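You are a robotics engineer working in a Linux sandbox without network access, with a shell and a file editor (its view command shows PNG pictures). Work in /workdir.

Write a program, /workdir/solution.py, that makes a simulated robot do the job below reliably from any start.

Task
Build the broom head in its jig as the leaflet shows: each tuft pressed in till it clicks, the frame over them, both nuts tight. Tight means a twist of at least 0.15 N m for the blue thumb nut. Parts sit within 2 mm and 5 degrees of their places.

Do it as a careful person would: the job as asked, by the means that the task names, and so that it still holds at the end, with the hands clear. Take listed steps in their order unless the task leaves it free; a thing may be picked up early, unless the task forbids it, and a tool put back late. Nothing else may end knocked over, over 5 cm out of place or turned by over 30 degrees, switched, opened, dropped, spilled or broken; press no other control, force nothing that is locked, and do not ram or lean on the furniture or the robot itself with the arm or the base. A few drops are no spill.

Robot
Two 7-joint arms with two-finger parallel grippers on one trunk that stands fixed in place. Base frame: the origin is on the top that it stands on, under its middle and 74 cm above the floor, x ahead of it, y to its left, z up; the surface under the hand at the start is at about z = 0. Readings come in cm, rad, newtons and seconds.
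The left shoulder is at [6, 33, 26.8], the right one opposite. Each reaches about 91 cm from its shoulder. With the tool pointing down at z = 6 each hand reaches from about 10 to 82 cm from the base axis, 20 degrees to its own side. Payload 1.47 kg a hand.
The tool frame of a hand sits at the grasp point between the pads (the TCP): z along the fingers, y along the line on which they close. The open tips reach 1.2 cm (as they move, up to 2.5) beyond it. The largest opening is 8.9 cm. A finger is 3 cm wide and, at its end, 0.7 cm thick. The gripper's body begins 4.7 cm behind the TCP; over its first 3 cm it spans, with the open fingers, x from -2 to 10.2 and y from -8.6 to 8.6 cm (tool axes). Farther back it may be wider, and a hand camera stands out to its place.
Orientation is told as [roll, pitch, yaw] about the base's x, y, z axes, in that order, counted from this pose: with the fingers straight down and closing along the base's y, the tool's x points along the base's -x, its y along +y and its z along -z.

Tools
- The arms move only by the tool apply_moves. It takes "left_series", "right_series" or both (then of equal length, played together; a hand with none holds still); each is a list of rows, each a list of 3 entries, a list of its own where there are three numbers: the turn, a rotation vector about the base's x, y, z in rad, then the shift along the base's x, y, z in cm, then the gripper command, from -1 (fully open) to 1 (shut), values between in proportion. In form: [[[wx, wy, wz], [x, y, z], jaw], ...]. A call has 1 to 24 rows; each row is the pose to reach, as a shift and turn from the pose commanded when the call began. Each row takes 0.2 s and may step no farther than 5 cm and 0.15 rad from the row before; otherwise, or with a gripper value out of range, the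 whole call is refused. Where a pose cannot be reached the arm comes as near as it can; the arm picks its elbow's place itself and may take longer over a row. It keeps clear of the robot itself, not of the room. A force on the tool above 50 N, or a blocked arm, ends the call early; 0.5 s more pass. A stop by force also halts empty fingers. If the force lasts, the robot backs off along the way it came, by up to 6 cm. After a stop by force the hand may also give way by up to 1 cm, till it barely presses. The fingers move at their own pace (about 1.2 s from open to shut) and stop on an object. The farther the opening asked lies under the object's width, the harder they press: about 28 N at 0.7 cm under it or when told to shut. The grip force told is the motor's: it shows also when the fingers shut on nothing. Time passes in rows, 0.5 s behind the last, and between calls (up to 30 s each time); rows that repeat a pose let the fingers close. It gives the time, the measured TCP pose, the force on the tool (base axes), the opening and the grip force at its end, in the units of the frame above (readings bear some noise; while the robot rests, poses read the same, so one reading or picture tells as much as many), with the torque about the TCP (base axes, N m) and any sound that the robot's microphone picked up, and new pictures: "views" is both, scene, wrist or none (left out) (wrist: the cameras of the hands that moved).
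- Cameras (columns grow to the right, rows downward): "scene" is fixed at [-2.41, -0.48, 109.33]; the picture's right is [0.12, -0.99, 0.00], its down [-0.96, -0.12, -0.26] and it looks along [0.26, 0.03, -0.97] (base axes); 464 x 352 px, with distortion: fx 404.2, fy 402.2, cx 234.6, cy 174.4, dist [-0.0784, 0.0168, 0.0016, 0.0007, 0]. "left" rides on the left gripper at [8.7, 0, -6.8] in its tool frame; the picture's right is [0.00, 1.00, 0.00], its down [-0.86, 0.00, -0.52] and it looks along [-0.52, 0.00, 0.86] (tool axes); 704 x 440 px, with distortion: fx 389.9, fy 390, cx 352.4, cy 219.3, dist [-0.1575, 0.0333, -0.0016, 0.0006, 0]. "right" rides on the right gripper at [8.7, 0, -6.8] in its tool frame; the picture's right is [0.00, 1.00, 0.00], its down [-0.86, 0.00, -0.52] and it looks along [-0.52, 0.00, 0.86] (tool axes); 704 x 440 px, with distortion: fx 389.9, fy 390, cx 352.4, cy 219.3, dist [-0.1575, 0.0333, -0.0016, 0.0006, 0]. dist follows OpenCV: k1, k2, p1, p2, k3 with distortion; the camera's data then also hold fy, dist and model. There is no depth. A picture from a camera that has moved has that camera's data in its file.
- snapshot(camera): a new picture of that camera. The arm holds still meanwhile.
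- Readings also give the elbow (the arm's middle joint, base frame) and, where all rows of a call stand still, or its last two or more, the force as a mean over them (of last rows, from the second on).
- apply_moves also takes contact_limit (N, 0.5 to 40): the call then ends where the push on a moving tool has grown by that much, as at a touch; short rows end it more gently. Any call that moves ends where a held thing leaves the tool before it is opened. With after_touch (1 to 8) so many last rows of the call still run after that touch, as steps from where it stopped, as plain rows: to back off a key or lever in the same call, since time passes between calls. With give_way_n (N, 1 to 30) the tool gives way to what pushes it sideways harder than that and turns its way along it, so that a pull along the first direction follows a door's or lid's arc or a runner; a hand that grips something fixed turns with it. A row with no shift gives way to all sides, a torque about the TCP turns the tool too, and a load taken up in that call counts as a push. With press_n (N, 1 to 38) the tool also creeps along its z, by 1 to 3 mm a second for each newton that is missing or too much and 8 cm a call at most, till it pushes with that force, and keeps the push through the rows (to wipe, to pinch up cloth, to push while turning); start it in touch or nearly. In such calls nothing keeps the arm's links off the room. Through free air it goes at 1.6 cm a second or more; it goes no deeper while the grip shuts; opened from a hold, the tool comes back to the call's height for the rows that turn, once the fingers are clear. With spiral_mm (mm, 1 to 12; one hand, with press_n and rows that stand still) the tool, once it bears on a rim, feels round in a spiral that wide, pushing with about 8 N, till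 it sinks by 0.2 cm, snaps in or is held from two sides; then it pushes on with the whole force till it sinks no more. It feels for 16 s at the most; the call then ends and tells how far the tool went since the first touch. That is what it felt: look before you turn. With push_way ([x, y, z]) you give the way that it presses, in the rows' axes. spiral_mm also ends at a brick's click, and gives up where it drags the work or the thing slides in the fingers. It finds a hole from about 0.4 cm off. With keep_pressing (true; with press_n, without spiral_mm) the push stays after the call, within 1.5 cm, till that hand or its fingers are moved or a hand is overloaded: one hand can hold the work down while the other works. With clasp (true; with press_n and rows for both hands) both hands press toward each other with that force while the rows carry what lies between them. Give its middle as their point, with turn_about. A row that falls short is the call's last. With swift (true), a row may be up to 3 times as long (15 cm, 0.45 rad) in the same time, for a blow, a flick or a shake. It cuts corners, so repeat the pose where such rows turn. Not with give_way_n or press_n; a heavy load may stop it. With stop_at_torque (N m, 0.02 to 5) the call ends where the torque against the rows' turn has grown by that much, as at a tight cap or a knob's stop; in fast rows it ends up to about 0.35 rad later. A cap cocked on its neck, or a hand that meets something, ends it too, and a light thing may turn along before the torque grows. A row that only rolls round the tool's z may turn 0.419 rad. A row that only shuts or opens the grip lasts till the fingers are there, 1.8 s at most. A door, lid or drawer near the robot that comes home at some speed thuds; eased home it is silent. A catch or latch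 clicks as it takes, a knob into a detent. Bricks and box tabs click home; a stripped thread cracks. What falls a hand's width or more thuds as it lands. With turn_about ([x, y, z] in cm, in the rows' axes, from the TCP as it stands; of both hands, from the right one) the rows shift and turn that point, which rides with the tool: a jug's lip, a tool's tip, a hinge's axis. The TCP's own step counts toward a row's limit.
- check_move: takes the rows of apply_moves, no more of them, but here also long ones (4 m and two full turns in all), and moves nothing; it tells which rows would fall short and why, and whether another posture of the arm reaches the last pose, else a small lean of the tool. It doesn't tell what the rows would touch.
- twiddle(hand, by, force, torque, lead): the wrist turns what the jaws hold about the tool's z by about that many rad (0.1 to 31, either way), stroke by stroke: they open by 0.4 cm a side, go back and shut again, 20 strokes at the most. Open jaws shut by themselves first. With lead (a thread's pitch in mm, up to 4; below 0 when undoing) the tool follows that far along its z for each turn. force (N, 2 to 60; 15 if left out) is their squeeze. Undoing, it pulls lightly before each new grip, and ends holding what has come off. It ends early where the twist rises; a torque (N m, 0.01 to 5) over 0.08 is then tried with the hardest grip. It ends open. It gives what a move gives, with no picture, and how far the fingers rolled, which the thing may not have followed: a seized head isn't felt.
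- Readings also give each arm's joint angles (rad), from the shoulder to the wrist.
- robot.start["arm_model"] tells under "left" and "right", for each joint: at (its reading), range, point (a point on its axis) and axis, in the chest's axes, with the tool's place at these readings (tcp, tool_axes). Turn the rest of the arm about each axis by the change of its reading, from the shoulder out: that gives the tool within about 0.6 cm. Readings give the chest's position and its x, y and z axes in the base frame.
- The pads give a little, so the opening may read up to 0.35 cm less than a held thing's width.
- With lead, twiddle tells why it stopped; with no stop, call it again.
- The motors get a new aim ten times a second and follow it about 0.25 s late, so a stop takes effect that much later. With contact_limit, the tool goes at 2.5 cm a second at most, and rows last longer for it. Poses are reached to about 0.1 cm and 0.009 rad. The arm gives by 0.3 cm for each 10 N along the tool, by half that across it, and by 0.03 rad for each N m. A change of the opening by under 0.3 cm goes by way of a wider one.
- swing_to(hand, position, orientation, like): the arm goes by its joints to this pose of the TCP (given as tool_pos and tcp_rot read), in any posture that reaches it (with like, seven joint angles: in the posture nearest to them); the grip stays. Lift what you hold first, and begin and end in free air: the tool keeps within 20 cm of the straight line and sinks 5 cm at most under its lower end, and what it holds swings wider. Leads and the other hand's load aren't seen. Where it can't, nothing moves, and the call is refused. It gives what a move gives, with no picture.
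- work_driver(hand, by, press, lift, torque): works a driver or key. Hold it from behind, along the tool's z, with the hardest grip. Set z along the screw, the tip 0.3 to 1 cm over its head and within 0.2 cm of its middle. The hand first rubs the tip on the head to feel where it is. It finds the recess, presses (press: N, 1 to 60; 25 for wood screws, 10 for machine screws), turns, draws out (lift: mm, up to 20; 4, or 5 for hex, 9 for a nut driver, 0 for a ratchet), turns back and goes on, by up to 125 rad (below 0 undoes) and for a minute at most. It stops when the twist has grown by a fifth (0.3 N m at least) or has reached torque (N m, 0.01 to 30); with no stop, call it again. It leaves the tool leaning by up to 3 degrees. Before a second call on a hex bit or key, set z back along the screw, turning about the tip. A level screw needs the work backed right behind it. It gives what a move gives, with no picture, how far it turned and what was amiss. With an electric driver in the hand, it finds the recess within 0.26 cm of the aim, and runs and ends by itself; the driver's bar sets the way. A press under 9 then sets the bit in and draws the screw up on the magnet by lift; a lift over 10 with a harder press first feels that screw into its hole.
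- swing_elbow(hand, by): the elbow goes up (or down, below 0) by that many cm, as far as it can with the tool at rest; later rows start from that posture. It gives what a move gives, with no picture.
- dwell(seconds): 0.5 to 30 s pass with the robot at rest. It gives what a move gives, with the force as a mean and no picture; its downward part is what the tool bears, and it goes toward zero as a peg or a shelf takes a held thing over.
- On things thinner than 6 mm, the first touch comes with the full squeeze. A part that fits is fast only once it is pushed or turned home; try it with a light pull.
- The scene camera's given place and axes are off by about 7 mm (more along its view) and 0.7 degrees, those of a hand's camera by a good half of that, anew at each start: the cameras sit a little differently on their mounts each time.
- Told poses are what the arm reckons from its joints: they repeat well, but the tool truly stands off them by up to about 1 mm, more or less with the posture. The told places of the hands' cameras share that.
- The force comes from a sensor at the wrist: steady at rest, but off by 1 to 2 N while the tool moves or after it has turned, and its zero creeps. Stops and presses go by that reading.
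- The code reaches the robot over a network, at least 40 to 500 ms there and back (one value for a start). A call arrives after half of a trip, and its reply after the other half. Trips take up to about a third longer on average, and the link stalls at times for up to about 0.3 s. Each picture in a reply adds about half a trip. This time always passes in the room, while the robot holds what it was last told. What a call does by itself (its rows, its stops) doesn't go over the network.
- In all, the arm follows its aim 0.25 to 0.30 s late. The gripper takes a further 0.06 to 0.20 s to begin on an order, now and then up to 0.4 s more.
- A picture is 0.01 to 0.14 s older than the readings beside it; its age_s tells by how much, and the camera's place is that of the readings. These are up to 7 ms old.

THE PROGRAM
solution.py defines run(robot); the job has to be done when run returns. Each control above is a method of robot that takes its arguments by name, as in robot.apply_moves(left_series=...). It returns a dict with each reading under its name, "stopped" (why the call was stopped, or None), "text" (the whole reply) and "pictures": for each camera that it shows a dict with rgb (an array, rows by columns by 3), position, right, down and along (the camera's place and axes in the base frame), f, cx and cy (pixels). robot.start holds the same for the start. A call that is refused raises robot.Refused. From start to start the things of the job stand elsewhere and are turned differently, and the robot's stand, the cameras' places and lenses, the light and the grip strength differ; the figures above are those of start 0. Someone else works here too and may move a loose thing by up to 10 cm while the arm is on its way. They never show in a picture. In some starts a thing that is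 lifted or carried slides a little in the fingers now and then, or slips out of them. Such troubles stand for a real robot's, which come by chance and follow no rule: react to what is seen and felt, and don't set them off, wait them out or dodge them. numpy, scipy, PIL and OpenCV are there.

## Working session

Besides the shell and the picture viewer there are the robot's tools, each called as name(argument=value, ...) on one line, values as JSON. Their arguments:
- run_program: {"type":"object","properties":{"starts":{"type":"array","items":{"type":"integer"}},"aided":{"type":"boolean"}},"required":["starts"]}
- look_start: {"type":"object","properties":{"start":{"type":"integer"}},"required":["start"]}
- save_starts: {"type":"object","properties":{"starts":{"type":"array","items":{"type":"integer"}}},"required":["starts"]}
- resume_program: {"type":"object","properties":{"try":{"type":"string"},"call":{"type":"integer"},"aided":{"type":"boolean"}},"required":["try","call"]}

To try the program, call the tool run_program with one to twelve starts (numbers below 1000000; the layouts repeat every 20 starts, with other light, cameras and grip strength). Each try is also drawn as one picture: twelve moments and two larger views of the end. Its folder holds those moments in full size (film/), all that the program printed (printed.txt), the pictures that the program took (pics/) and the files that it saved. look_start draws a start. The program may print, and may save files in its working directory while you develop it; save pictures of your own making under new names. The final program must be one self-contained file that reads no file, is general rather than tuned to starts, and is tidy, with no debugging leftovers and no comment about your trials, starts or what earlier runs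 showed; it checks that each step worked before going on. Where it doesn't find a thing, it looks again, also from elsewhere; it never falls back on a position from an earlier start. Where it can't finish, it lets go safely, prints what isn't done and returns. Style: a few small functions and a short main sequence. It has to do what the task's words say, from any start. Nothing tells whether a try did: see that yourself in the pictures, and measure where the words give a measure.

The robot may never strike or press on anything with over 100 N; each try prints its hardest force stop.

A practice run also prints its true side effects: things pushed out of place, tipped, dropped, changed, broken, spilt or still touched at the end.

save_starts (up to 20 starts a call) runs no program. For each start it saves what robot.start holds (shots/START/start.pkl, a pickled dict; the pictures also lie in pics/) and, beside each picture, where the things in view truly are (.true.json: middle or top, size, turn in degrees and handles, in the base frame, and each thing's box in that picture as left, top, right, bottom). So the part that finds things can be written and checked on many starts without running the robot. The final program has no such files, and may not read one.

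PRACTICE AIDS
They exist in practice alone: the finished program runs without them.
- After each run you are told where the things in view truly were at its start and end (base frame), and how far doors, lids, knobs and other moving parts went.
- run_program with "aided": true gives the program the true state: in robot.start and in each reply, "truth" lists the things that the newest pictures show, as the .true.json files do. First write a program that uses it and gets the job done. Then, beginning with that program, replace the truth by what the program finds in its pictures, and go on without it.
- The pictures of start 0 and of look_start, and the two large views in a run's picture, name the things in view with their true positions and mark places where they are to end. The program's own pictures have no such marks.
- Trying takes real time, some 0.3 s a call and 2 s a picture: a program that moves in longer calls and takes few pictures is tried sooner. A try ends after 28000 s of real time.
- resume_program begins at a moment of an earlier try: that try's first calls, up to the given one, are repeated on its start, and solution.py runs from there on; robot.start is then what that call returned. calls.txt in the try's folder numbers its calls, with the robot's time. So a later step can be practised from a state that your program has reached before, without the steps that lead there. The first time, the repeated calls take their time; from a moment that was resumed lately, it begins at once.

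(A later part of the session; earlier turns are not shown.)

View /workdir/v/a.png

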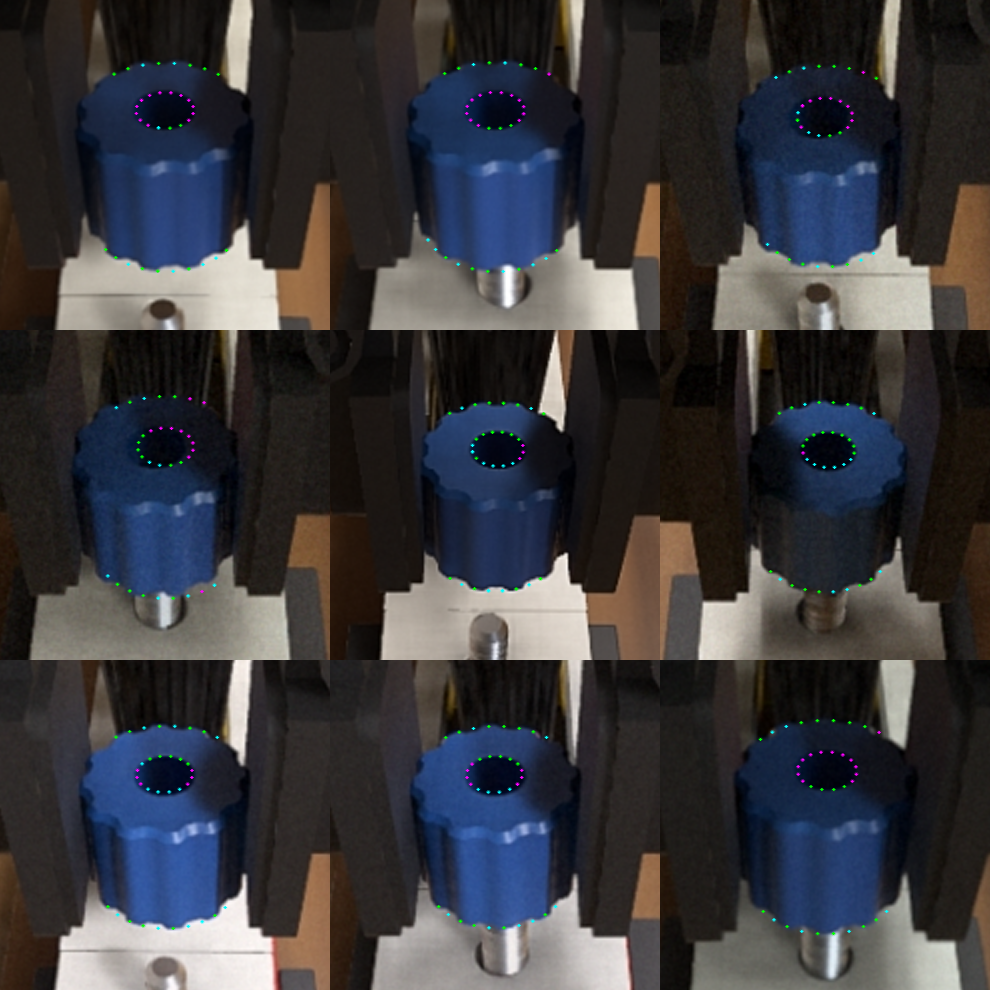

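```bash
cd /workdir && wc -l src/*.py && cat src/p1*.py src/p2a*.py src/p2b*.py
```

```text
   95 src/p1_geometry.py
  113 src/p2a_shapes.py
  143 src/p2b_vision.py
  137 src/p2c_search.py
  112 src/p3_arm.py
  143 src/p4_bench.py
  173 src/p5_plan.py
   87 src/p6_handling.py
  141 src/p7_task.py
 1144 total
"""Builds the broom head in its jig: eight tufts, the clamp frame and two thumb nuts.

Lengths are in cm, angles in rad. A pose is a 4 x 4 matrix, in the base frame unless told otherwise.
"""
from contextlib import suppress
from dataclasses import dataclass, replace
from functools import cache
from itertools import islice, product

import cv2
import numpy as np
from scipy import ndimage
from scipy.optimize import least_squares
from scipy.spatial.transform import Rotation

QUARTER = np.pi / 2
UP = np.array([0.0, 0.0, 1.0])
FINGERS_DOWN = np.diag([-1.0, 1.0, -1.0, 1.0])
FULL_OPENING = 8.9
TRAVEL_Z = 27.0     # a carried tuft clears the seated ones, and the wrist stays under the shelf


class Trouble(Exception):
    """A step did not work."""


# ---------------------------------------------------------------- geometry

def shift(x=0.0, y=0.0, z=0.0):
    pose = np.eye(4)
    pose[:3, 3] = x, y, z
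    return pose


def turn(x=0.0, y=0.0, z=0.0):
    pose = np.eye(4)
    pose[:3, :3] = cv2.Rodrigues(np.array([x, y, z], float))[0]
    return pose


def inverse(pose):
    return np.linalg.inv(pose)


def moved(pose, points):
    return np.asarray(points) @ pose[:3, :3].T + pose[:3, 3]


def nudge(step):
    """The pose made of a shift and a rotation vector."""
    return shift(*step[:3]) @ turn(*step[3:])


def offset(start, end):
    """The shift and the rotation vector from one pose to another, in base axes."""
    return end[:3, 3] - start[:3, 3], Rotation.from_matrix(end[:3, :3] @ start[:3, :3].T).as_rotvec()


def near(one, other, distance, angle):
    gap, twist = offset(one, other)
    return np.linalg.norm(gap) <= distance and np.linalg.norm(twist) <= angle


def lean(axis):
    """The rotation vector that tips the vertical onto this axis."""
    cross = np.cross(UP, axis)
    sine = np.linalg.norm(cross)
    return cross / max(sine, 1e-9) * np.arctan2(sine, axis[2])


def heading(pose):
    return np.arctan2(-pose[0, 1], pose[1, 1])


def turned(pose, twist):
    """The pose after a turn on the spot, about base axes."""
    return shift(*pose[:3, 3]) @ turn(*twist) @ shift(*-pose[:3, 3]) @ pose


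def upright(pose):
    return turned(pose, -lean(pose[:3, 2]))


def raised(pose, height=TRAVEL_Z):
    return shift(z=max(0, height - pose[2, 3])) @ pose


def wrist(tool):
    return moved(tool, [0, 0, -25])


def tool_at(x, y, z, yaw):
    return shift(x, y, z) @ turn(z=yaw) @ FINGERS_DOWN



# ---------------------------------------------------------------- shapes

def lattice(low, high, spacing):
    axes = [np.linspace(a, b, int(np.ceil((b - a) / spacing)) + 1) for a, b in zip(low, high)]
    return np.stack(np.meshgrid(*axes, indexing="ij"), -1).reshape(-1, 3)


def box(*spans):
    """The corners of a box; a single number spans from minus to plus that much."""
    return np.array(list(product(*[(-s, s) if np.isscalar(s) else s for s in spans])), float)


def drum(radius, *heights):
    angles = np.arange(16) * np.pi / 8
    return np.array([[radius * np.cos(a), radius * np.sin(a), z] for a in angles for z in heights])


def twins(solid):
    return [solid, solid * [1, -1, 1]]


class Shape:
    """Convex solids, each given by its corners. Flat things show best by their top faces and the holes in them."""

    def __init__(self, name, colour, solids, faces=None, holes=()):
        self.name, self.colour, self.solids = name, colour, solids
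        self.faces, self.holes = faces or solids, holes
        self.corners = np.vstack(solids)

    def distance(self, points):
        """How far the points lie outside the boxes round the solids; below 0 inside."""
        nearest = np.inf
        for solid in self.solids:
            beyond = np.maximum(solid.min(0) - points, points - solid.max(0))
            nearest = np.minimum(nearest, np.linalg.norm(beyond.clip(0), axis=-1) + beyond.max(-1).clip(None, 0))
        return nearest


@dataclass(eq=False)
class Thing:
    shape: Shape
    pose: np.ndarray

    @property
    def place(self):
        return self.pose[:3, 3]

    @property
    def corners(self):
        return moved(self.pose, self.shape.corners)

    @property
    def bottom(self):
        return self.corners[:, 2].min()

    def distance(self, points):
        return self.shape.distance(moved(inverse(self.pose), points))


SOCKETS = 2.6 * (np.arange(8) - 3.5)
STUDS = (14.2, -14.2)
BLOCK_TOP, PAD_TOP, STUD_TOP, BOARD_TOP = 7.9, 8.2, 11.1, 0.9
FRAME_REST = 3.4    # the height of the frame's middle where it waits on the jig

TUFT_FOOT = [box(0.79, 0.79, (-4.3, -3.3)), box(1.18, 1.88, (-3.3, -3.0)), box(0.88, 0.88, (-3.0, -1.8))]
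BRISTLES = np.vstack([box(0.76, 0.76, (-1.8,)), box(1.06, 1.18, (4.2,))])
YELLOW_TUFT, BLACK_TUFT = (Shape(colour + " tuft", colour, TUFT_FOOT + [box(1.12, 1.25, (-1.8, 4.3))], TUFT_FOOT + [BRISTLES])
                           for colour in ("yellow", "black"))
NUT = Shape("thumb nut", "blue", [drum(1.2, -1, 0.94)], holes=[drum(0.4, 1), drum(0.4, -1)])
FRAME = Shape("clamp frame", "white",
              [box(rail, 15.6, 0.6) for rail in ((1.45, 2.3), (-2.3, -1.45))] + twins(box(2.3, (10.5, 15.6), 0.6)),
              [box(2.32, 15.6, (0.55,))], [box(1.41, 10.45, (0.47,))])
BLOCK = Shape("broom block", "red", [box(2.5, 15.8, (6.2, BLOCK_TOP))] + twins(box(2.5, (10.6, 15.8), (6.2, PAD_TOP))),
              [box(2.53, 10.7, (BLOCK_TOP,))] + twins(box(2.5, (10.7, 15.7), (PAD_TOP,))),
              [box(0.84, 0.84, (BLOCK_TOP - 0.1,)) + [0, y, 0] for y in SOCKETS])
HOLDERS = Shape("tuft board", "black", [box(1.3, 1.3, (BOARD_TOP, 1.9)) + [x, y, 0] for x in (-1.5, 5.5) for y in (-4, 4)]
                + [box((-7.8, -7.2), 0.3, (BOARD_TOP, 1.9))])
BOARD = Shape("tuft board", None, [box(10.5, 8.5, (0, BOARD_TOP))])
LEAFLET_FOOT = Shape("leaflet", "white", [box((0, 2), 21, (0, 1))])
LEAFLET = Shape("leaflet", None, [box((0.53 * z, 19.5), 21, (0, z + 2)) for z in range(0, 26, 2)])
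JIG = Shape("jig", None, [box((-14, 6), 16.5, (0, 1.6)), box(1.6, 1.6, (0, 6.2))]
            + twins(box((-12.7, -6.3), (11.4, 12.6), (0, FRAME_REST - 0.6)))
            + twins(box(3.5, (10.7, 16.5), (0, 6.8))) + twins(box(0.4, (13.8, 14.6), (0, STUD_TOP))))
BENCH_TOP = Shape("bench top", None, [box(200, 200, (-9, 0))])
# The walls with the shelf, and the washing tub, as they lie round the jig.
WALLS = Shape("walls", None, [box((34, 60), 200, 200), box(200, (-90, -69), 200), box((1, 60), 200, (65, 200))])
TUB = Shape("washing tub", "blue", [box((-12.5, 13.5), (48.5, 77.5), (0, 7))])
# The camera post, with the berth that a forearm has to give it, and the feet of the two arms.
ROBOT = Shape("robot", None, [box((-9, 5), 5, (0, 30)), box((-9, 8.5), 8.5, (30, 100))]
              + twins(box((1, 11), (28, 38), (0, 34))) + twins(box((-0.5, 12.5), (26.5, 39.5), (0, 1.5))))
RESTING_HAND = Shape("resting hand", None, [box(10, 10, (-34, 2))])


def fingertip(opening):
    """How far the fingers reach beyond the TCP."""
    return np.interp(opening, [3.2, 5, 7, FULL_OPENING], [2.4, 2.2, 1.8, 1.2])


def fingers(opening):
    finger = [box(1.6, (0, 0.7), (-4, 0)), box(0.9, (0, 1.5), (-5, -0.8)), box(0.9, (0, 2.6), (-5.5, -4.1))]
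    return Shape("fingers", None, [twin for part in finger for twin in twins(part + [0, opening / 2, fingertip(opening)])])


@cache
def hand_points(opening):
    """Points that fill the gripper with its links, camera and wrist, in the tool frame."""
    body = [box(3.2, 5.8, (-8, -4.4)), box(4.4, 5.8, (-16, -8)), box(5, 5, (-30, -16)),
            box((3, 11.8), 2.6, (-10.5, -5.6)), box((-6, -4), 2.5, (-13.6, -9))]
    links = twins(box(1.2, (4, opening / 2 + 3.4), (-5, -2.6))) + twins(box(1, (5, opening / 3 + 5.9), (-10, -4)))
    low_tips = [solid + [0, 0, fingertip(opening - 2) - fingertip(opening)] for solid in fingers(opening).solids]
    return np.vstack([lattice(solid.min(0), solid.max(0), spacing)
                      for solids, spacing in ((low_tips, 0.8), (links, 1.5), (body, 2.5)) for solid in solids])

# ---------------------------------------------------------------- vision

# Each colour with the mix of red, green and blue in which it stands out from its surroundings.
TINTS = {"yellow": (0, 1, -1.4), "black": (-1, 0, 0), "blue": (-1, 0, 0.85), "white": (0, 0, 1), "red": (1.2, -0.9, 0)}
CELL = 0.5
ON_THE_LEVEL = np.array([2, 2, 0, 0, 0, 0.4])
ACROSS_THE_ROW = np.array([0.25, 0, 0, 0, 0, 0.01])
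ANY_WAY = np.array([2, 2, 2, 0.4, 0.4, 0.4])
IN_THE_HAND = np.array([0.15, 0.2, 0.12, 0.005, 0.02, 0.01])
MOUNT_PLAY = np.array([0.4, 0.4, 0.4, 0.008, 0.008, 0.008])


def split_colours(rgb):
    """For each colour, how surely each pixel has it, from 0 to 1."""
    r, g, b = np.moveaxis(rgb + 0.04, 2, 0)
    margins = {"yellow": np.minimum((g - 1.4 * b) / r - 0.25, 1.1 - g / r),
               "black": np.min([0.31 - r + 0.45 * b, 0.6 - b, 0.08 - g + r], 0),
               "blue": np.minimum(0.77 - r / b, b - 0.25),
               "white": np.minimum(0.24 - abs(b / r - 1), g - 0.55),
               "red": np.minimum((r + b - 2 * g) / r - 0.27, 0.8 - b / r)}
    return {colour: np.clip(0.5 + 7 * margin, 0, 1) for colour, margin in margins.items()}


def sample(image, pixels, outside=0):
    return cv2.remap(image, pixels.astype(np.float32), None, cv2.INTER_LINEAR, borderValue=outside)


class View:
    """A picture from a hand camera."""

    def __init__(self, arm, picture):
        self.picture, self.mount = picture, arm.mount
        self.told = shift(*picture["position"])
        self.told[:3, :3] = np.transpose([picture["right"], picture["down"], picture["along"]])
        rgb = cv2.GaussianBlur(picture["rgb"].astype(np.float32), (0, 0), 0.8)
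        self.rgb = rgb / np.float32(np.percentile(rgb[..., 0], 75))
        self.colours = split_colours(self.rgb)
        self.fingers = self.cover([Thing(fingers(arm.width), arm.pose)], margin=7)

    def local(self, points):
        return moved(inverse(self.told @ self.mount.pose), points)

    def project(self, points):
        local = self.local(points)
        x, y = np.moveaxis(local[..., :2] / local[..., 2:].clip(0.5), -1, 0)
        k1, k2, p1, p2, _ = self.picture["dist"]
        square = np.minimum(x * x + y * y, 2.5)
        gain = 1 + square * (k1 + k2 * square) + 2 * (p1 * y + p2 * x)
        return np.stack([(x * gain + p2 * square) * self.picture["f"] + self.picture["cx"],
                         (y * gain + p1 * square) * self.picture["fy"] + self.picture["cy"]], -1)

    def shows(self, place, things):
        """Whether the place is in the picture, and not behind the fingers or one of the things."""
        sight = np.linspace(place, self.told[:3, 3], 40)[2:]
        return (sample(self.fingers, self.project([[place]]), outside=1).item() == 0
                and all(thing.distance(sight).min() > 0 for thing in things))

    def contour(self, corners):
        """Points round the outline of a convex solid, clockwise in the picture."""
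        local = self.local(corners)
        flat = (local[:, :2] / local[:, 2:].clip(0.5)).astype(np.float32)
        ring = corners[cv2.convexHull(flat, returnPoints=False)[:, 0]]
        sides = np.roll(ring, -1, 0) - ring
        counts = (np.linalg.norm(sides, axis=1) / 0.35).astype(int) + 1
        shares = np.concatenate([np.arange(count) / count for count in counts])
        return ring.repeat(counts, 0) + sides.repeat(counts, 0) * shares[:, None]

    def fill(self, rings):
        mask = np.zeros(self.rgb.shape[:2], np.uint8)
        for ring in rings:
            cv2.fillPoly(mask, [np.round(self.project(ring).clip(-5000, 5000)).astype(np.int32)], 1)
        return mask

    def cover(self, things, margin):
        """1 where the things show in the picture, or within so many pixels of them."""
        rings = [self.contour(moved(thing.pose, solid)) for thing in things for solid in thing.shape.solids]
        return cv2.dilate(self.fill(rings), np.ones((2 * margin + 1,) * 2))

    def edges(self, thing, reach, hidden):
        """Points of the thing's visible outline, their outward directions and where the picture has that edge."""
        faces = [self.contour(moved(thing.pose, face)) for face in thing.shape.faces]
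        eye = moved(inverse(thing.pose), self.told[:3, 3])
        rings = faces + [self.contour(moved(thing.pose, hole))[::-1] for hole in thing.shape.holes
                         if eye[2] * np.sign(hole[0, 2]) > 0.3 * np.linalg.norm(eye)]
        starts, ends = np.vstack(rings), np.vstack([np.roll(ring, -1, 0) for ring in rings])
        outward = (self.project(ends) - self.project(starts)) @ [[0, -1], [1, 0]]
        outward /= np.linalg.norm(outward, axis=1, keepdims=True) + 1e-9
        points = (starts + ends) / 2
        steps = np.arange(-reach - 3, reach + 4)
        lines = self.project(points)[:, None] + steps[:, None] * outward[:, None]
        inner = sample(self.fill(faces), lines[:, steps == 2])[:, 0] > 0.5
        inner[sum(map(len, faces)):] = False
        shown = ~inner & ~sample(hidden, lines[:, abs(steps) <= 3], outside=1).any(1)

        tint = sample(self.rgb, lines) @ TINTS[thing.shape.colour]
        own = sample(self.colours[thing.shape.colour], lines)
        if thing.shape is NUT:      # its flanks look black under a light from above
            own = np.maximum(own, sample(self.colours["black"], lines) / 2)
        fall = -np.gradient(tint, axis=1)
        before, here, after = fall[:, 2:-4], fall[:, 3:-3], fall[:, 4:-2]
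        strength = here * (here > before) * (here >= after) * own[:, :-6] * (1 - 0.6 * own[:, 6:])
        best = np.arange(len(points)), (strength / (1 + (steps[3:-3] / reach) ** 2)).argmax(1)
        miss = best[1] - reach + (after - before)[best] / (2 * (2 * here - before - after)[best]).clip(1e-6)
        miss[strength[best] < 0.012] = np.nan
        return moved(inverse(thing.pose), points[shown]), outward[shown], miss[shown]


def refine(freedom, views, covers=(), reaches=(12, 8, 5, 3, 2), pivot=None):
    """Moves things, and camera mounts, till the outlines lie on the edges in the views.

    freedom tells for each how far it may well be off, along and about the base's or the pivot's axes.
    Returns the share of the outline that then matches.
    """
    hidden = [np.maximum(view.fingers, view.cover(covers, margin=3)) for view in views]
    guesses = {thing: thing.pose for thing in freedom}
    spread = np.concatenate(list(freedom.values()))

    def put(steps):
        for (thing, guess), step in zip(guesses.items(), (steps * spread).reshape(-1, 6)):
            axes = shift(*guess[:3, 3]) if pivot is None else pivot
            thing.pose = axes @ nudge(step) @ inverse(axes) @ guess

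    def outline(steps):
        put(steps)
        return np.concatenate([(view.project(moved(thing.pose, points)) * outward).sum(1)
                               for view, thing, points, outward, _ in edges])

    steps = np.zeros(len(spread))
    for reach in reaches:
        edges = [(view, thing, *view.edges(thing, reach, mask))
                 for view, mask in zip(views, hidden) for thing in freedom if thing.shape]
        miss = np.concatenate([edge[-1] for edge in edges])
        found, miss = np.isfinite(miss), np.nan_to_num(miss)
        level = outline(steps)
        slopes = np.transpose([(outline(steps + tick) - level) * 1e3 for tick in np.eye(len(steps)) / 1e3])
        change = 0 * steps
        for _ in range(6):
            weighted = slopes.T * found / (1 + (3 * (miss - slopes @ change) / reach) ** 2) ** 2
            change = np.linalg.solve(weighted @ slopes + 4 * np.eye(len(steps)), weighted @ miss - 4 * steps)
        steps = steps + change
        put(steps)
    return (found * np.exp(-2 * ((miss - slopes @ change) / reach) ** 2)).sum() / (len(miss) + 5)
```

```bash
cd /workdir && cat src/p2c*.py src/p3*.py src/p4*.py
```

```text
def spins(count, span=np.pi):
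    return [turn(z=span * k / count) for k in range(count)]


def attitudes(shape):
    """How a part may rest: the turns to try, the height of its middle where known, and turns that look alike."""
    if shape is NUT:
        return [(spins(1), None, spins(1) + [spin @ turn(y=QUARTER) for spin in spins(4)])]
    if shape is FRAME:
        return [(spins(60), FRAME_REST, spins(1)),
                ([spin @ turn(x=tip) for spin in spins(48) for tip in np.arange(-6, 7) * 0.07], None,
                 [turn(y=roll) for roll in np.arange(4) * QUARTER / 2])]
    return [(spins(6), 4.7, spins(4)),
            ([spin @ turn(y=tip) @ roll for spin in spins(24, 2 * np.pi) for tip in np.arange(7) * 0.31 for roll in spins(2)],
             None, [flip @ roll for flip in (turn(), turn(y=np.pi)) for roll in spins(4)])]


def come_to_rest(part):
    """Rounds a fitted pose: right side up where both sides are alike, and flat where it all but is."""
    if part.shape in (NUT, FRAME) and part.pose[2, 2] < 0:
        part.pose = part.pose @ turn(y=np.pi)
    if part.shape is NUT:
        part.pose = part.pose @ turn(z=np.arctan2(part.pose[2, 1], part.pose[2, 0]))
    flat = Thing(part.shape, upright(part.pose))
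    if abs(flat.corners - part.corners).max() < 0.3:
        part.pose = flat.pose
        for support in (0, BOARD_TOP, FRAME_REST - 0.6):
            if abs(part.bottom - support) < 0.35:
                part.pose = shift(z=support - part.bottom) @ part.pose
    return part


class Search:
    """Finds things in a set of views, from the places over the bench on whose colour the views agree."""

    def __init__(self, views, low, high):
        self.views, self.known = views, []
        self.dice = np.random.default_rng(0)
        self.log = []
        self.places = np.moveaxis(np.mgrid[low[0]:high[0]:CELL, low[1]:high[1]:CELL, CELL / 2:17:CELL], 0, -1)
        self.share, seen = dict.fromkeys(TINTS, 0), 0.5
        for view in views:
            pixels = view.project(self.places.reshape(len(self.places), -1, 3))
            seen = seen + sample(1 - view.fingers, pixels)
            for colour, mask in view.colours.items():
                self.share[colour] += sample(mask * (1 - view.fingers), pixels)
        self.share = {colour: (hits / seen).reshape(self.places.shape[:3]) for colour, hits in self.share.items()}

    def blank(self, thing, margin, colours=None):
        for colour in colours or [thing.shape.colour]:
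            cells = np.nonzero(self.share[colour] > 0.2)
            self.share[colour][cells] *= thing.distance(self.places[cells]) > margin

    def note(self, thing):
        """Takes the thing as known: nothing else can be where it is."""
        self.known.append(thing)
        self.blank(thing, 0.2, TINTS)
        return thing

    def match(self, shape, turns, height=None):
        """The shape in the pose in which it covers most of its colour and has least of it round about."""
        probes = np.random.default_rng(0).uniform(shape.corners.min(0) - [1.5, 1.5, 0],
                                                  shape.corners.max(0) + [1.5, 1.5, 0], (3000, 3))
        gaps = shape.distance(probes)
        probes = np.vstack([probes[gaps.argmin()], probes[gaps < -0.15][:59], probes[abs(gaps - 1) < 0.3][:40]])
        weights = np.repeat([1 / 60, -1 / 40], [60, 40])

        share = self.share[shape.colour]
        contrast = share - 0.7 * ndimage.uniform_filter(share, 13)
        if height is not None:
            contrast[abs(self.places[..., 2] - probes[0, 2] - height) > CELL / 2] = -1
        likely = np.unravel_index(np.argpartition(-contrast, 3000, axis=None)[:3000], share.shape)
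        padded = np.pad(share, [(0, 40), (0, 0), (0, 20)])
        strides = np.array(padded.strides) // padded.itemsize
        seeds, levels = strides @ likely, self.places[likely][:, 2]
        scores = np.zeros((len(turns), len(seeds)))
        for score, way in zip(scores, turns):
            cells = np.rint(moved(way, probes - probes[0]) / CELL).astype(int) @ strides
            above_bench = levels + moved(way, shape.corners - probes[0])[:, 2].min() > -CELL
            score[above_bench] = padded.take(seeds[above_bench, None] + cells, mode="clip") @ weights
        way, seed = np.unravel_index(scores.argmax(), scores.shape)
        pose = shift(*self.places[likely][seed]) @ turns[way] @ shift(*-probes[0])
        pose[2, 3] = pose[2, 3] if height is None else height
        self.score = scores.max()
        return Thing(shape, pose)

    def fixture(self, shape, height=0.0):
        return self.match(shape, [turn(z=yaw) for yaw in np.arange(-0.5, 0.51, 0.025)], height)

    def possible(self, part, slack=0.0):
        """Whether the part rests on something, and is neither in the bench nor in another thing."""
        borne = any(thing.distance(part.corners).min() < 1.2 + slack
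                    for thing in self.known if thing.shape not in (ROBOT, WALLS))
        apart = part.shape is FRAME or all(thing.distance(part.place) > -slack for thing in self.known)
        return borne and apart and part.bottom > -0.5 - slack

    def fit(self, guess, lookalikes, rounds):
        """The best fit to the edges from the guess and from poses round it, and how good it is."""
        views = [view for view in self.views if view.shows(guess.place, [] if guess.shape is FRAME else self.known)]
        best, record = guess, 0
        if len(views) < 2 or not self.possible(guess, slack=1):
            return best, record
        for jolt in [0] + [np.array([0.7, 0.7, 1.2, 0.2, 0.2, 0.2])] * (rounds - 1):
            for rival in [Thing(best.shape, best.pose @ other @ nudge(self.dice.normal(size=6) * jolt)) for other in lookalikes]:
                fit = refine({rival: ANY_WAY}, views, reaches=(8, 8, 6, 4, 3)) * self.possible(rival)
                if fit > record:
                    best, record = rival, fit
            if record > 0.62:
                break
        fit = refine({best: ANY_WAY}, views, reaches=(4, 3, 2, 2)) * self.possible(best)
        return come_to_rest(best), fit * len(views) / (len(views) + 1)

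    def parts(self, shape, count):
        """Up to so many parts of this shape: first the standing ones, then those that lie."""
        found, unsure = [], []
        for turns, height, lookalikes in attitudes(shape):
            whole = self.share[shape.colour].copy()
            for _ in range(count - len(found) + 6):
                if len(found) == count:
                    return found
                guess = self.match(shape, turns, height)
                part, fit = self.fit(guess, lookalikes, rounds=1 if height else 6)
                self.log.append((part, fit, self.score, height))
                self.blank(guess, 0.7)
                if fit > 0.5:
                    found.append(self.note(part))
                elif fit > 0.3:
                    unsure.append((fit, part))
            self.share[shape.colour] = whole
            for part in found:
                self.blank(part, 1.2)
        for _, part in sorted(unsure, key=lambda pair: -pair[0]):
            if len(found) < count and all(other.distance(part.place) > 0.5 for other in found):
                found.append(self.note(part))
        return found

# ---------------------------------------------------------------- arms

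class Arm:
    """One arm with its gripper and hand camera."""

    def __init__(self, robot, name):
        self.robot, self.name = robot, name
        self.side = 1 if name == "left" else -1
        self.model = robot.start["arm_model"][name]
        self.chest = shift(*robot.start["chest position"])
        self.shoulder = moved(self.chest, self.model["point"][0])
        self.rest = tool_at(35, 38 * self.side, TRAVEL_Z, 1.9 * self.side)
        self.mount = Thing(None, np.eye(4))     # how the camera sits off its told place
        self.opening = FULL_OPENING
        self.heard_click = False
        self.failures = []      # the tool's poses in grasps that failed
        self.read(robot.start)

    @property
    def resting(self):
        return near(self.pose, self.rest, 3, 0.1)

    def read(self, reply):
        roll, pitch, yaw = reply[self.name + "_tcp_rot"]
        self.pose = (shift(*reply[self.name + "_tool_pos"])
                     @ turn(z=yaw) @ turn(y=pitch) @ turn(x=roll) @ FINGERS_DOWN)
        self.force = np.array(reply[self.name + "_force"])
        self.twist = reply[self.name + "_ft_torque"][2]
        self.width = reply[self.name + "_grip_width"]
        self.joints = np.array(reply[self.name + "_joint angles"])
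        self.heard_click |= "snap" in (reply.get("heard") or "")
        self.stopped = reply["stopped"] or ""

    def order(self, control, **arguments):
        """Runs one of the robot's controls. False if it stopped early."""
        try:
            self.read(control(**arguments))
        except self.robot.Refused as refusal:
            raise Trouble(f"the {self.name} arm refused a move: {refusal}") from None
        return not self.stopped

    def chain(self, joints):
        """The tool's pose and the places of the joints at these joint angles."""
        pose, places = self.chest, []
        for angle, point, axis in zip(joints - self.model["at"], self.model["point"], self.model["axis"]):
            pose = pose @ shift(*point) @ turn(*angle * np.array(axis)) @ shift(*-np.array(point))
            places.append(moved(pose, point))
        tool = shift(*self.model["tcp"])
        tool[:3, :3] = np.transpose(self.model["tool_axes"])
        return pose @ tool, np.array(places)

    def posture(self, goal):
        """The joint angles that come nearest to the goal with the elbow upright."""
        def miss(six):
            gap, twist = offset(self.chain(np.insert(six, 2, 0))[0], goal)
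            return np.r_[gap, 20 * twist]

        out = wrist(goal) - self.shoulder
        bearing = np.arctan2(out[1], out[0])
        roll = self.side * (heading(goal) - bearing) % (2 * np.pi) - np.pi
        low, high = np.delete(self.model["range"], 2, 0).T + [[0.05], [-0.05]]
        guess = np.clip([-self.side * bearing, -0.2, 2.2, 0, 1.1, roll], low, high)
        return np.insert(least_squares(miss, guess, bounds=(low, high), max_nfev=25).x, 2, 0)

    def play(self, poses, **options):
        """Runs through the poses, one a row. False if the robot stopped early."""
        jaw = 1 - 2 * self.opening / FULL_OPENING
        for first in range(0, len(poses), 24):
            steps = [offset(self.pose, pose) for pose in poses[first:first + 24]]
            options[self.name + "_series"] = [[twist.tolist(), gap.tolist(), jaw] for gap, twist in steps]
            if not self.order(self.robot.apply_moves, views="none", **options):
                return False
        return True

    def line(self, goal, step=4.0, angle=0.13):
        gap, twist = offset(self.pose, goal)
        count = int(max(np.linalg.norm(gap) / step, np.linalg.norm(twist) / angle)) + 1
        return [shift(*gap * share) @ turned(self.pose, twist * share) for share in np.arange(1, count + 1) / count]

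    def slide(self, goal, step=4.0, **options):
        if not self.play(self.line(goal, step), **options):
            raise Trouble(f"the {self.name} hand was {self.stopped}")

    def settle(self, goal):
        for _ in range(3):
            if not near(self.pose, goal, 0.025, 0.003):
                self.slide(goal, step=1.0)

    def travel(self, goal, height=TRAVEL_Z):
        """Goes up, over and down to the goal."""
        if abs(self.pose[2, 3] - height) > 2:
            self.slide(shift(z=height - self.pose[2, 3]) @ self.pose)
        over = raised(goal, height)
        angles = Rotation.from_matrix((over @ FINGERS_DOWN)[:3, :3]).as_euler("xyz")
        if self.order(self.robot.swing_to, hand=self.name, position=over[:3, 3].tolist(),
                      orientation=angles.tolist(), like=self.posture(over).tolist()):
            self.slide(goal, step=2.5)
        if self.stopped or not near(self.pose, goal, 0.6, 0.04):
            raise Trouble(f"the {self.name} hand did not get there. {self.stopped}")

    def touch_down(self, depth, force, step=0.1):
        """Sinks slowly by so much, or till it bears on something with that force."""
        self.play(self.line(shift(z=-depth) @ self.pose, step), contact_limit=force)

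    def grip(self, opening):
        self.opening = opening
        self.play([self.pose])

    def look(self):
        self.play([self.pose])
        return View(self, self.robot.snapshot(camera=self.name)["pictures"][self.name])


# ---------------------------------------------------------------- the bench

# Where a hand looks from: x and y from the block, and the yaw in degrees; mirrored for the right hand.
LOOKOUTS = [(-14, 0, 0), (-4, -6, 90), (5, 0, 180), (-4, 10, 270), (4, 42, 255), (8, 30, 180), (-2, 22, 100), (-8, 26, 45)]
KIT = {FRAME: 1, YELLOW_TUFT: 4, BLACK_TUFT: 4, NUT: 2}


class Bench:
    """The two arms and all that they have seen."""

    def __init__(self, robot):
        self.arms = [Arm(robot, "left"), Arm(robot, "right")]
        self.block = None
        self.room = [Thing(ROBOT, np.eye(4)), Thing(BENCH_TOP, np.eye(4))]
        self.fixtures, self.loose = [], []
        self.mounted = []       # with poses in the block's frame
        self.views, self.surveys = [], 0
        self.grasp = None

    def on_block(self, seat):
        return Thing(seat.shape, self.block.pose @ seat.pose)

    def is_at(self, part, seat, height):
        """Whether the part is right over its seat, and no higher than this."""
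        gap = part.place - self.on_block(seat).place
        return np.linalg.norm(gap[:2]) < 0.6 and -1 < gap[2] < height

    def things(self):
        head = [self.block, Thing(JIG, self.block.pose), *map(self.on_block, self.mounted)]
        return self.room + head + self.fixtures + self.loose

    def clear_hands(self):
        """Sends both hands to rest; one that finds the other in its way gets a second turn."""
        for arm in self.arms * 2:
            if not arm.resting:
                with suppress(Trouble):
                    arm.travel(arm.rest)

    def bring(self, arm, goal, height=TRAVEL_Z):
        for other in self.arms:
            if other is not arm and not other.resting:
                other.travel(other.rest)
        arm.travel(goal, height)

    def reaches(self, arm, goal):
        """Whether the arm gets down to the goal with its links clear of the room and of the other arm."""
        out = wrist(goal) - arm.shoulder
        if np.linalg.norm(out) < 19 or np.linalg.norm(out[:2]) > 66:
            return False
        blocks = self.room + [Thing(RESTING_HAND, other.rest) for other in self.arms if other is not arm]
        for pose in goal, raised(goal):
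            reached, joints = arm.chain(arm.posture(pose))
            forearm = np.vstack([joints[2:], np.linspace(joints[3], joints[4], 8)])
            if not near(reached, pose, 0.05, 0.005) or min(thing.distance(forearm).min() for thing in blocks) < 6.5:
                return False
        return True

    def look_round(self, arm, lookouts):
        views = []
        for x, y, yaw in lookouts:
            goal = tool_at(*self.block.place[:2] + [x, arm.side * y], TRAVEL_Z + 1, arm.side * np.radians(yaw))
            if self.reaches(arm, goal):
                self.bring(arm, goal)
                arm.opening = FULL_OPENING
                views.append(arm.look())
        return views

    def find_block(self):
        for arm, y in product(self.arms, (2, 20)):
            with suppress(Trouble):
                self.bring(arm, tool_at(26, arm.side * y, TRAVEL_Z, 0))
                view = arm.look()
                block = Search([view], (10, -45), (65, 45)).fixture(BLOCK)
                if refine({block: ON_THE_LEVEL + 0.02}, [view], reaches=(20, 14, 10, 8)) > 0.3:
                    return Thing(BLOCK, shift(*block.place[:2]))
        raise Trouble("the broom block is nowhere to be seen")

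    def track_head(self, views, freedom, held=()):
        """Brings the head's place up to date, by the block or, once that is covered, by the frame."""
        head = list(map(self.on_block, self.mounted))
        marker = next((thing for thing in head if thing.shape is FRAME), Thing(BLOCK, self.block.pose))
        seat = inverse(self.block.pose) @ marker.pose
        covers = [*held, *(thing for thing in head if thing is not marker)]
        if refine({marker: freedom}, views, covers, reaches=(12, 8, 5, 3, 3)) < 0.3:
            raise Trouble("the broom head is not where it was")
        self.block.pose = marker.pose @ inverse(seat)

    def calibrate(self, search):
        """Finds the empty block and, from how it and the frame show from all sides, how the cameras sit."""
        self.block = search.fixture(BLOCK)
        freedom = {self.block: ON_THE_LEVEL, search.fixture(FRAME, FRAME_REST): ON_THE_LEVEL}
        freedom.update({arm.mount: MOUNT_PLAY for arm in self.arms})
        if refine(freedom, self.views, reaches=(20, 14, 10, 6, 4, 3, 2)) < 0.3:
            raise Trouble("the broom block does not show clearly")

    def place_room(self):
        """Takes the walls' places from the jig's, and gives each hand a resting place between them."""
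        self.room[2:] = Thing(WALLS, self.block.pose), Thing(TUB, self.block.pose)
        for arm in self.arms:
            out = np.clip(arm.side * self.block.place[1] + 55, 38, 58)
            arm.rest = tool_at(50 - 0.4 * out, arm.side * out, TRAVEL_Z, 2 * arm.side)

    def part_at(self, seat, views):
        """The part that the views show on or just over the seat, or None."""
        place = self.on_block(seat)
        others = [self.on_block(other) for other in self.mounted if other is not seat]
        covers = others if seat.shape is FRAME else [thing for thing in others if thing.shape is seat.shape]
        views = [view for view in views if seat.shape is FRAME or view.shows(place.place, others)]
        part = Thing(seat.shape, shift(z=0.4) @ place.pose)
        if views and refine({part: ANY_WAY}, views, covers) > 0.4 and self.is_at(part, seat, 3):
            return come_to_rest(part)
        return None

    def survey(self, seat):
        """Looks the bench over with both hands, each time from other places, and finds all that is on it."""
        if self.block is None:
            self.block = self.find_block()
            self.place_room()
        elsewhere = np.array([2, 5, 30]) * (0, 1, -1, 2)[self.surveys % 4]
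        self.surveys += 1
        self.views = [view for arm in self.arms for view in self.look_round(arm, LOOKOUTS + elsewhere)]
        area = (0, self.block.place[1] - 69), self.block.place[:2] + [34, 62]
        if self.mounted:
            self.track_head(self.views, ON_THE_LEVEL / 8)
        else:
            self.calibrate(Search(self.views, *area))
            self.place_room()

        search, self.fixtures = Search(self.views, *area), []
        self.loose = list(filter(None, [self.part_at(seat, self.views)]))
        for thing in self.things():
            search.note(thing)
        search.blank(Thing(ROBOT, np.eye(4)), 2.5, TINTS)
        search.blank(Thing(TUB, self.block.pose @ np.diag([1, 1, 3, 1])), 1.2)
        self.fixtures.append(search.note(Thing(LEAFLET, search.fixture(LEAFLET_FOOT).pose)))
        for _ in range(2):
            holders = search.fixture(HOLDERS)
            refine({holders: ON_THE_LEVEL}, self.views, reaches=(6, 4, 2))
            self.fixtures += [search.note(holders), Thing(BOARD, holders.pose)]
        for shape, count in KIT.items():
            self.loose += search.parts(shape, count - sum(part.shape is shape for part in self.mounted + self.loose))
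```

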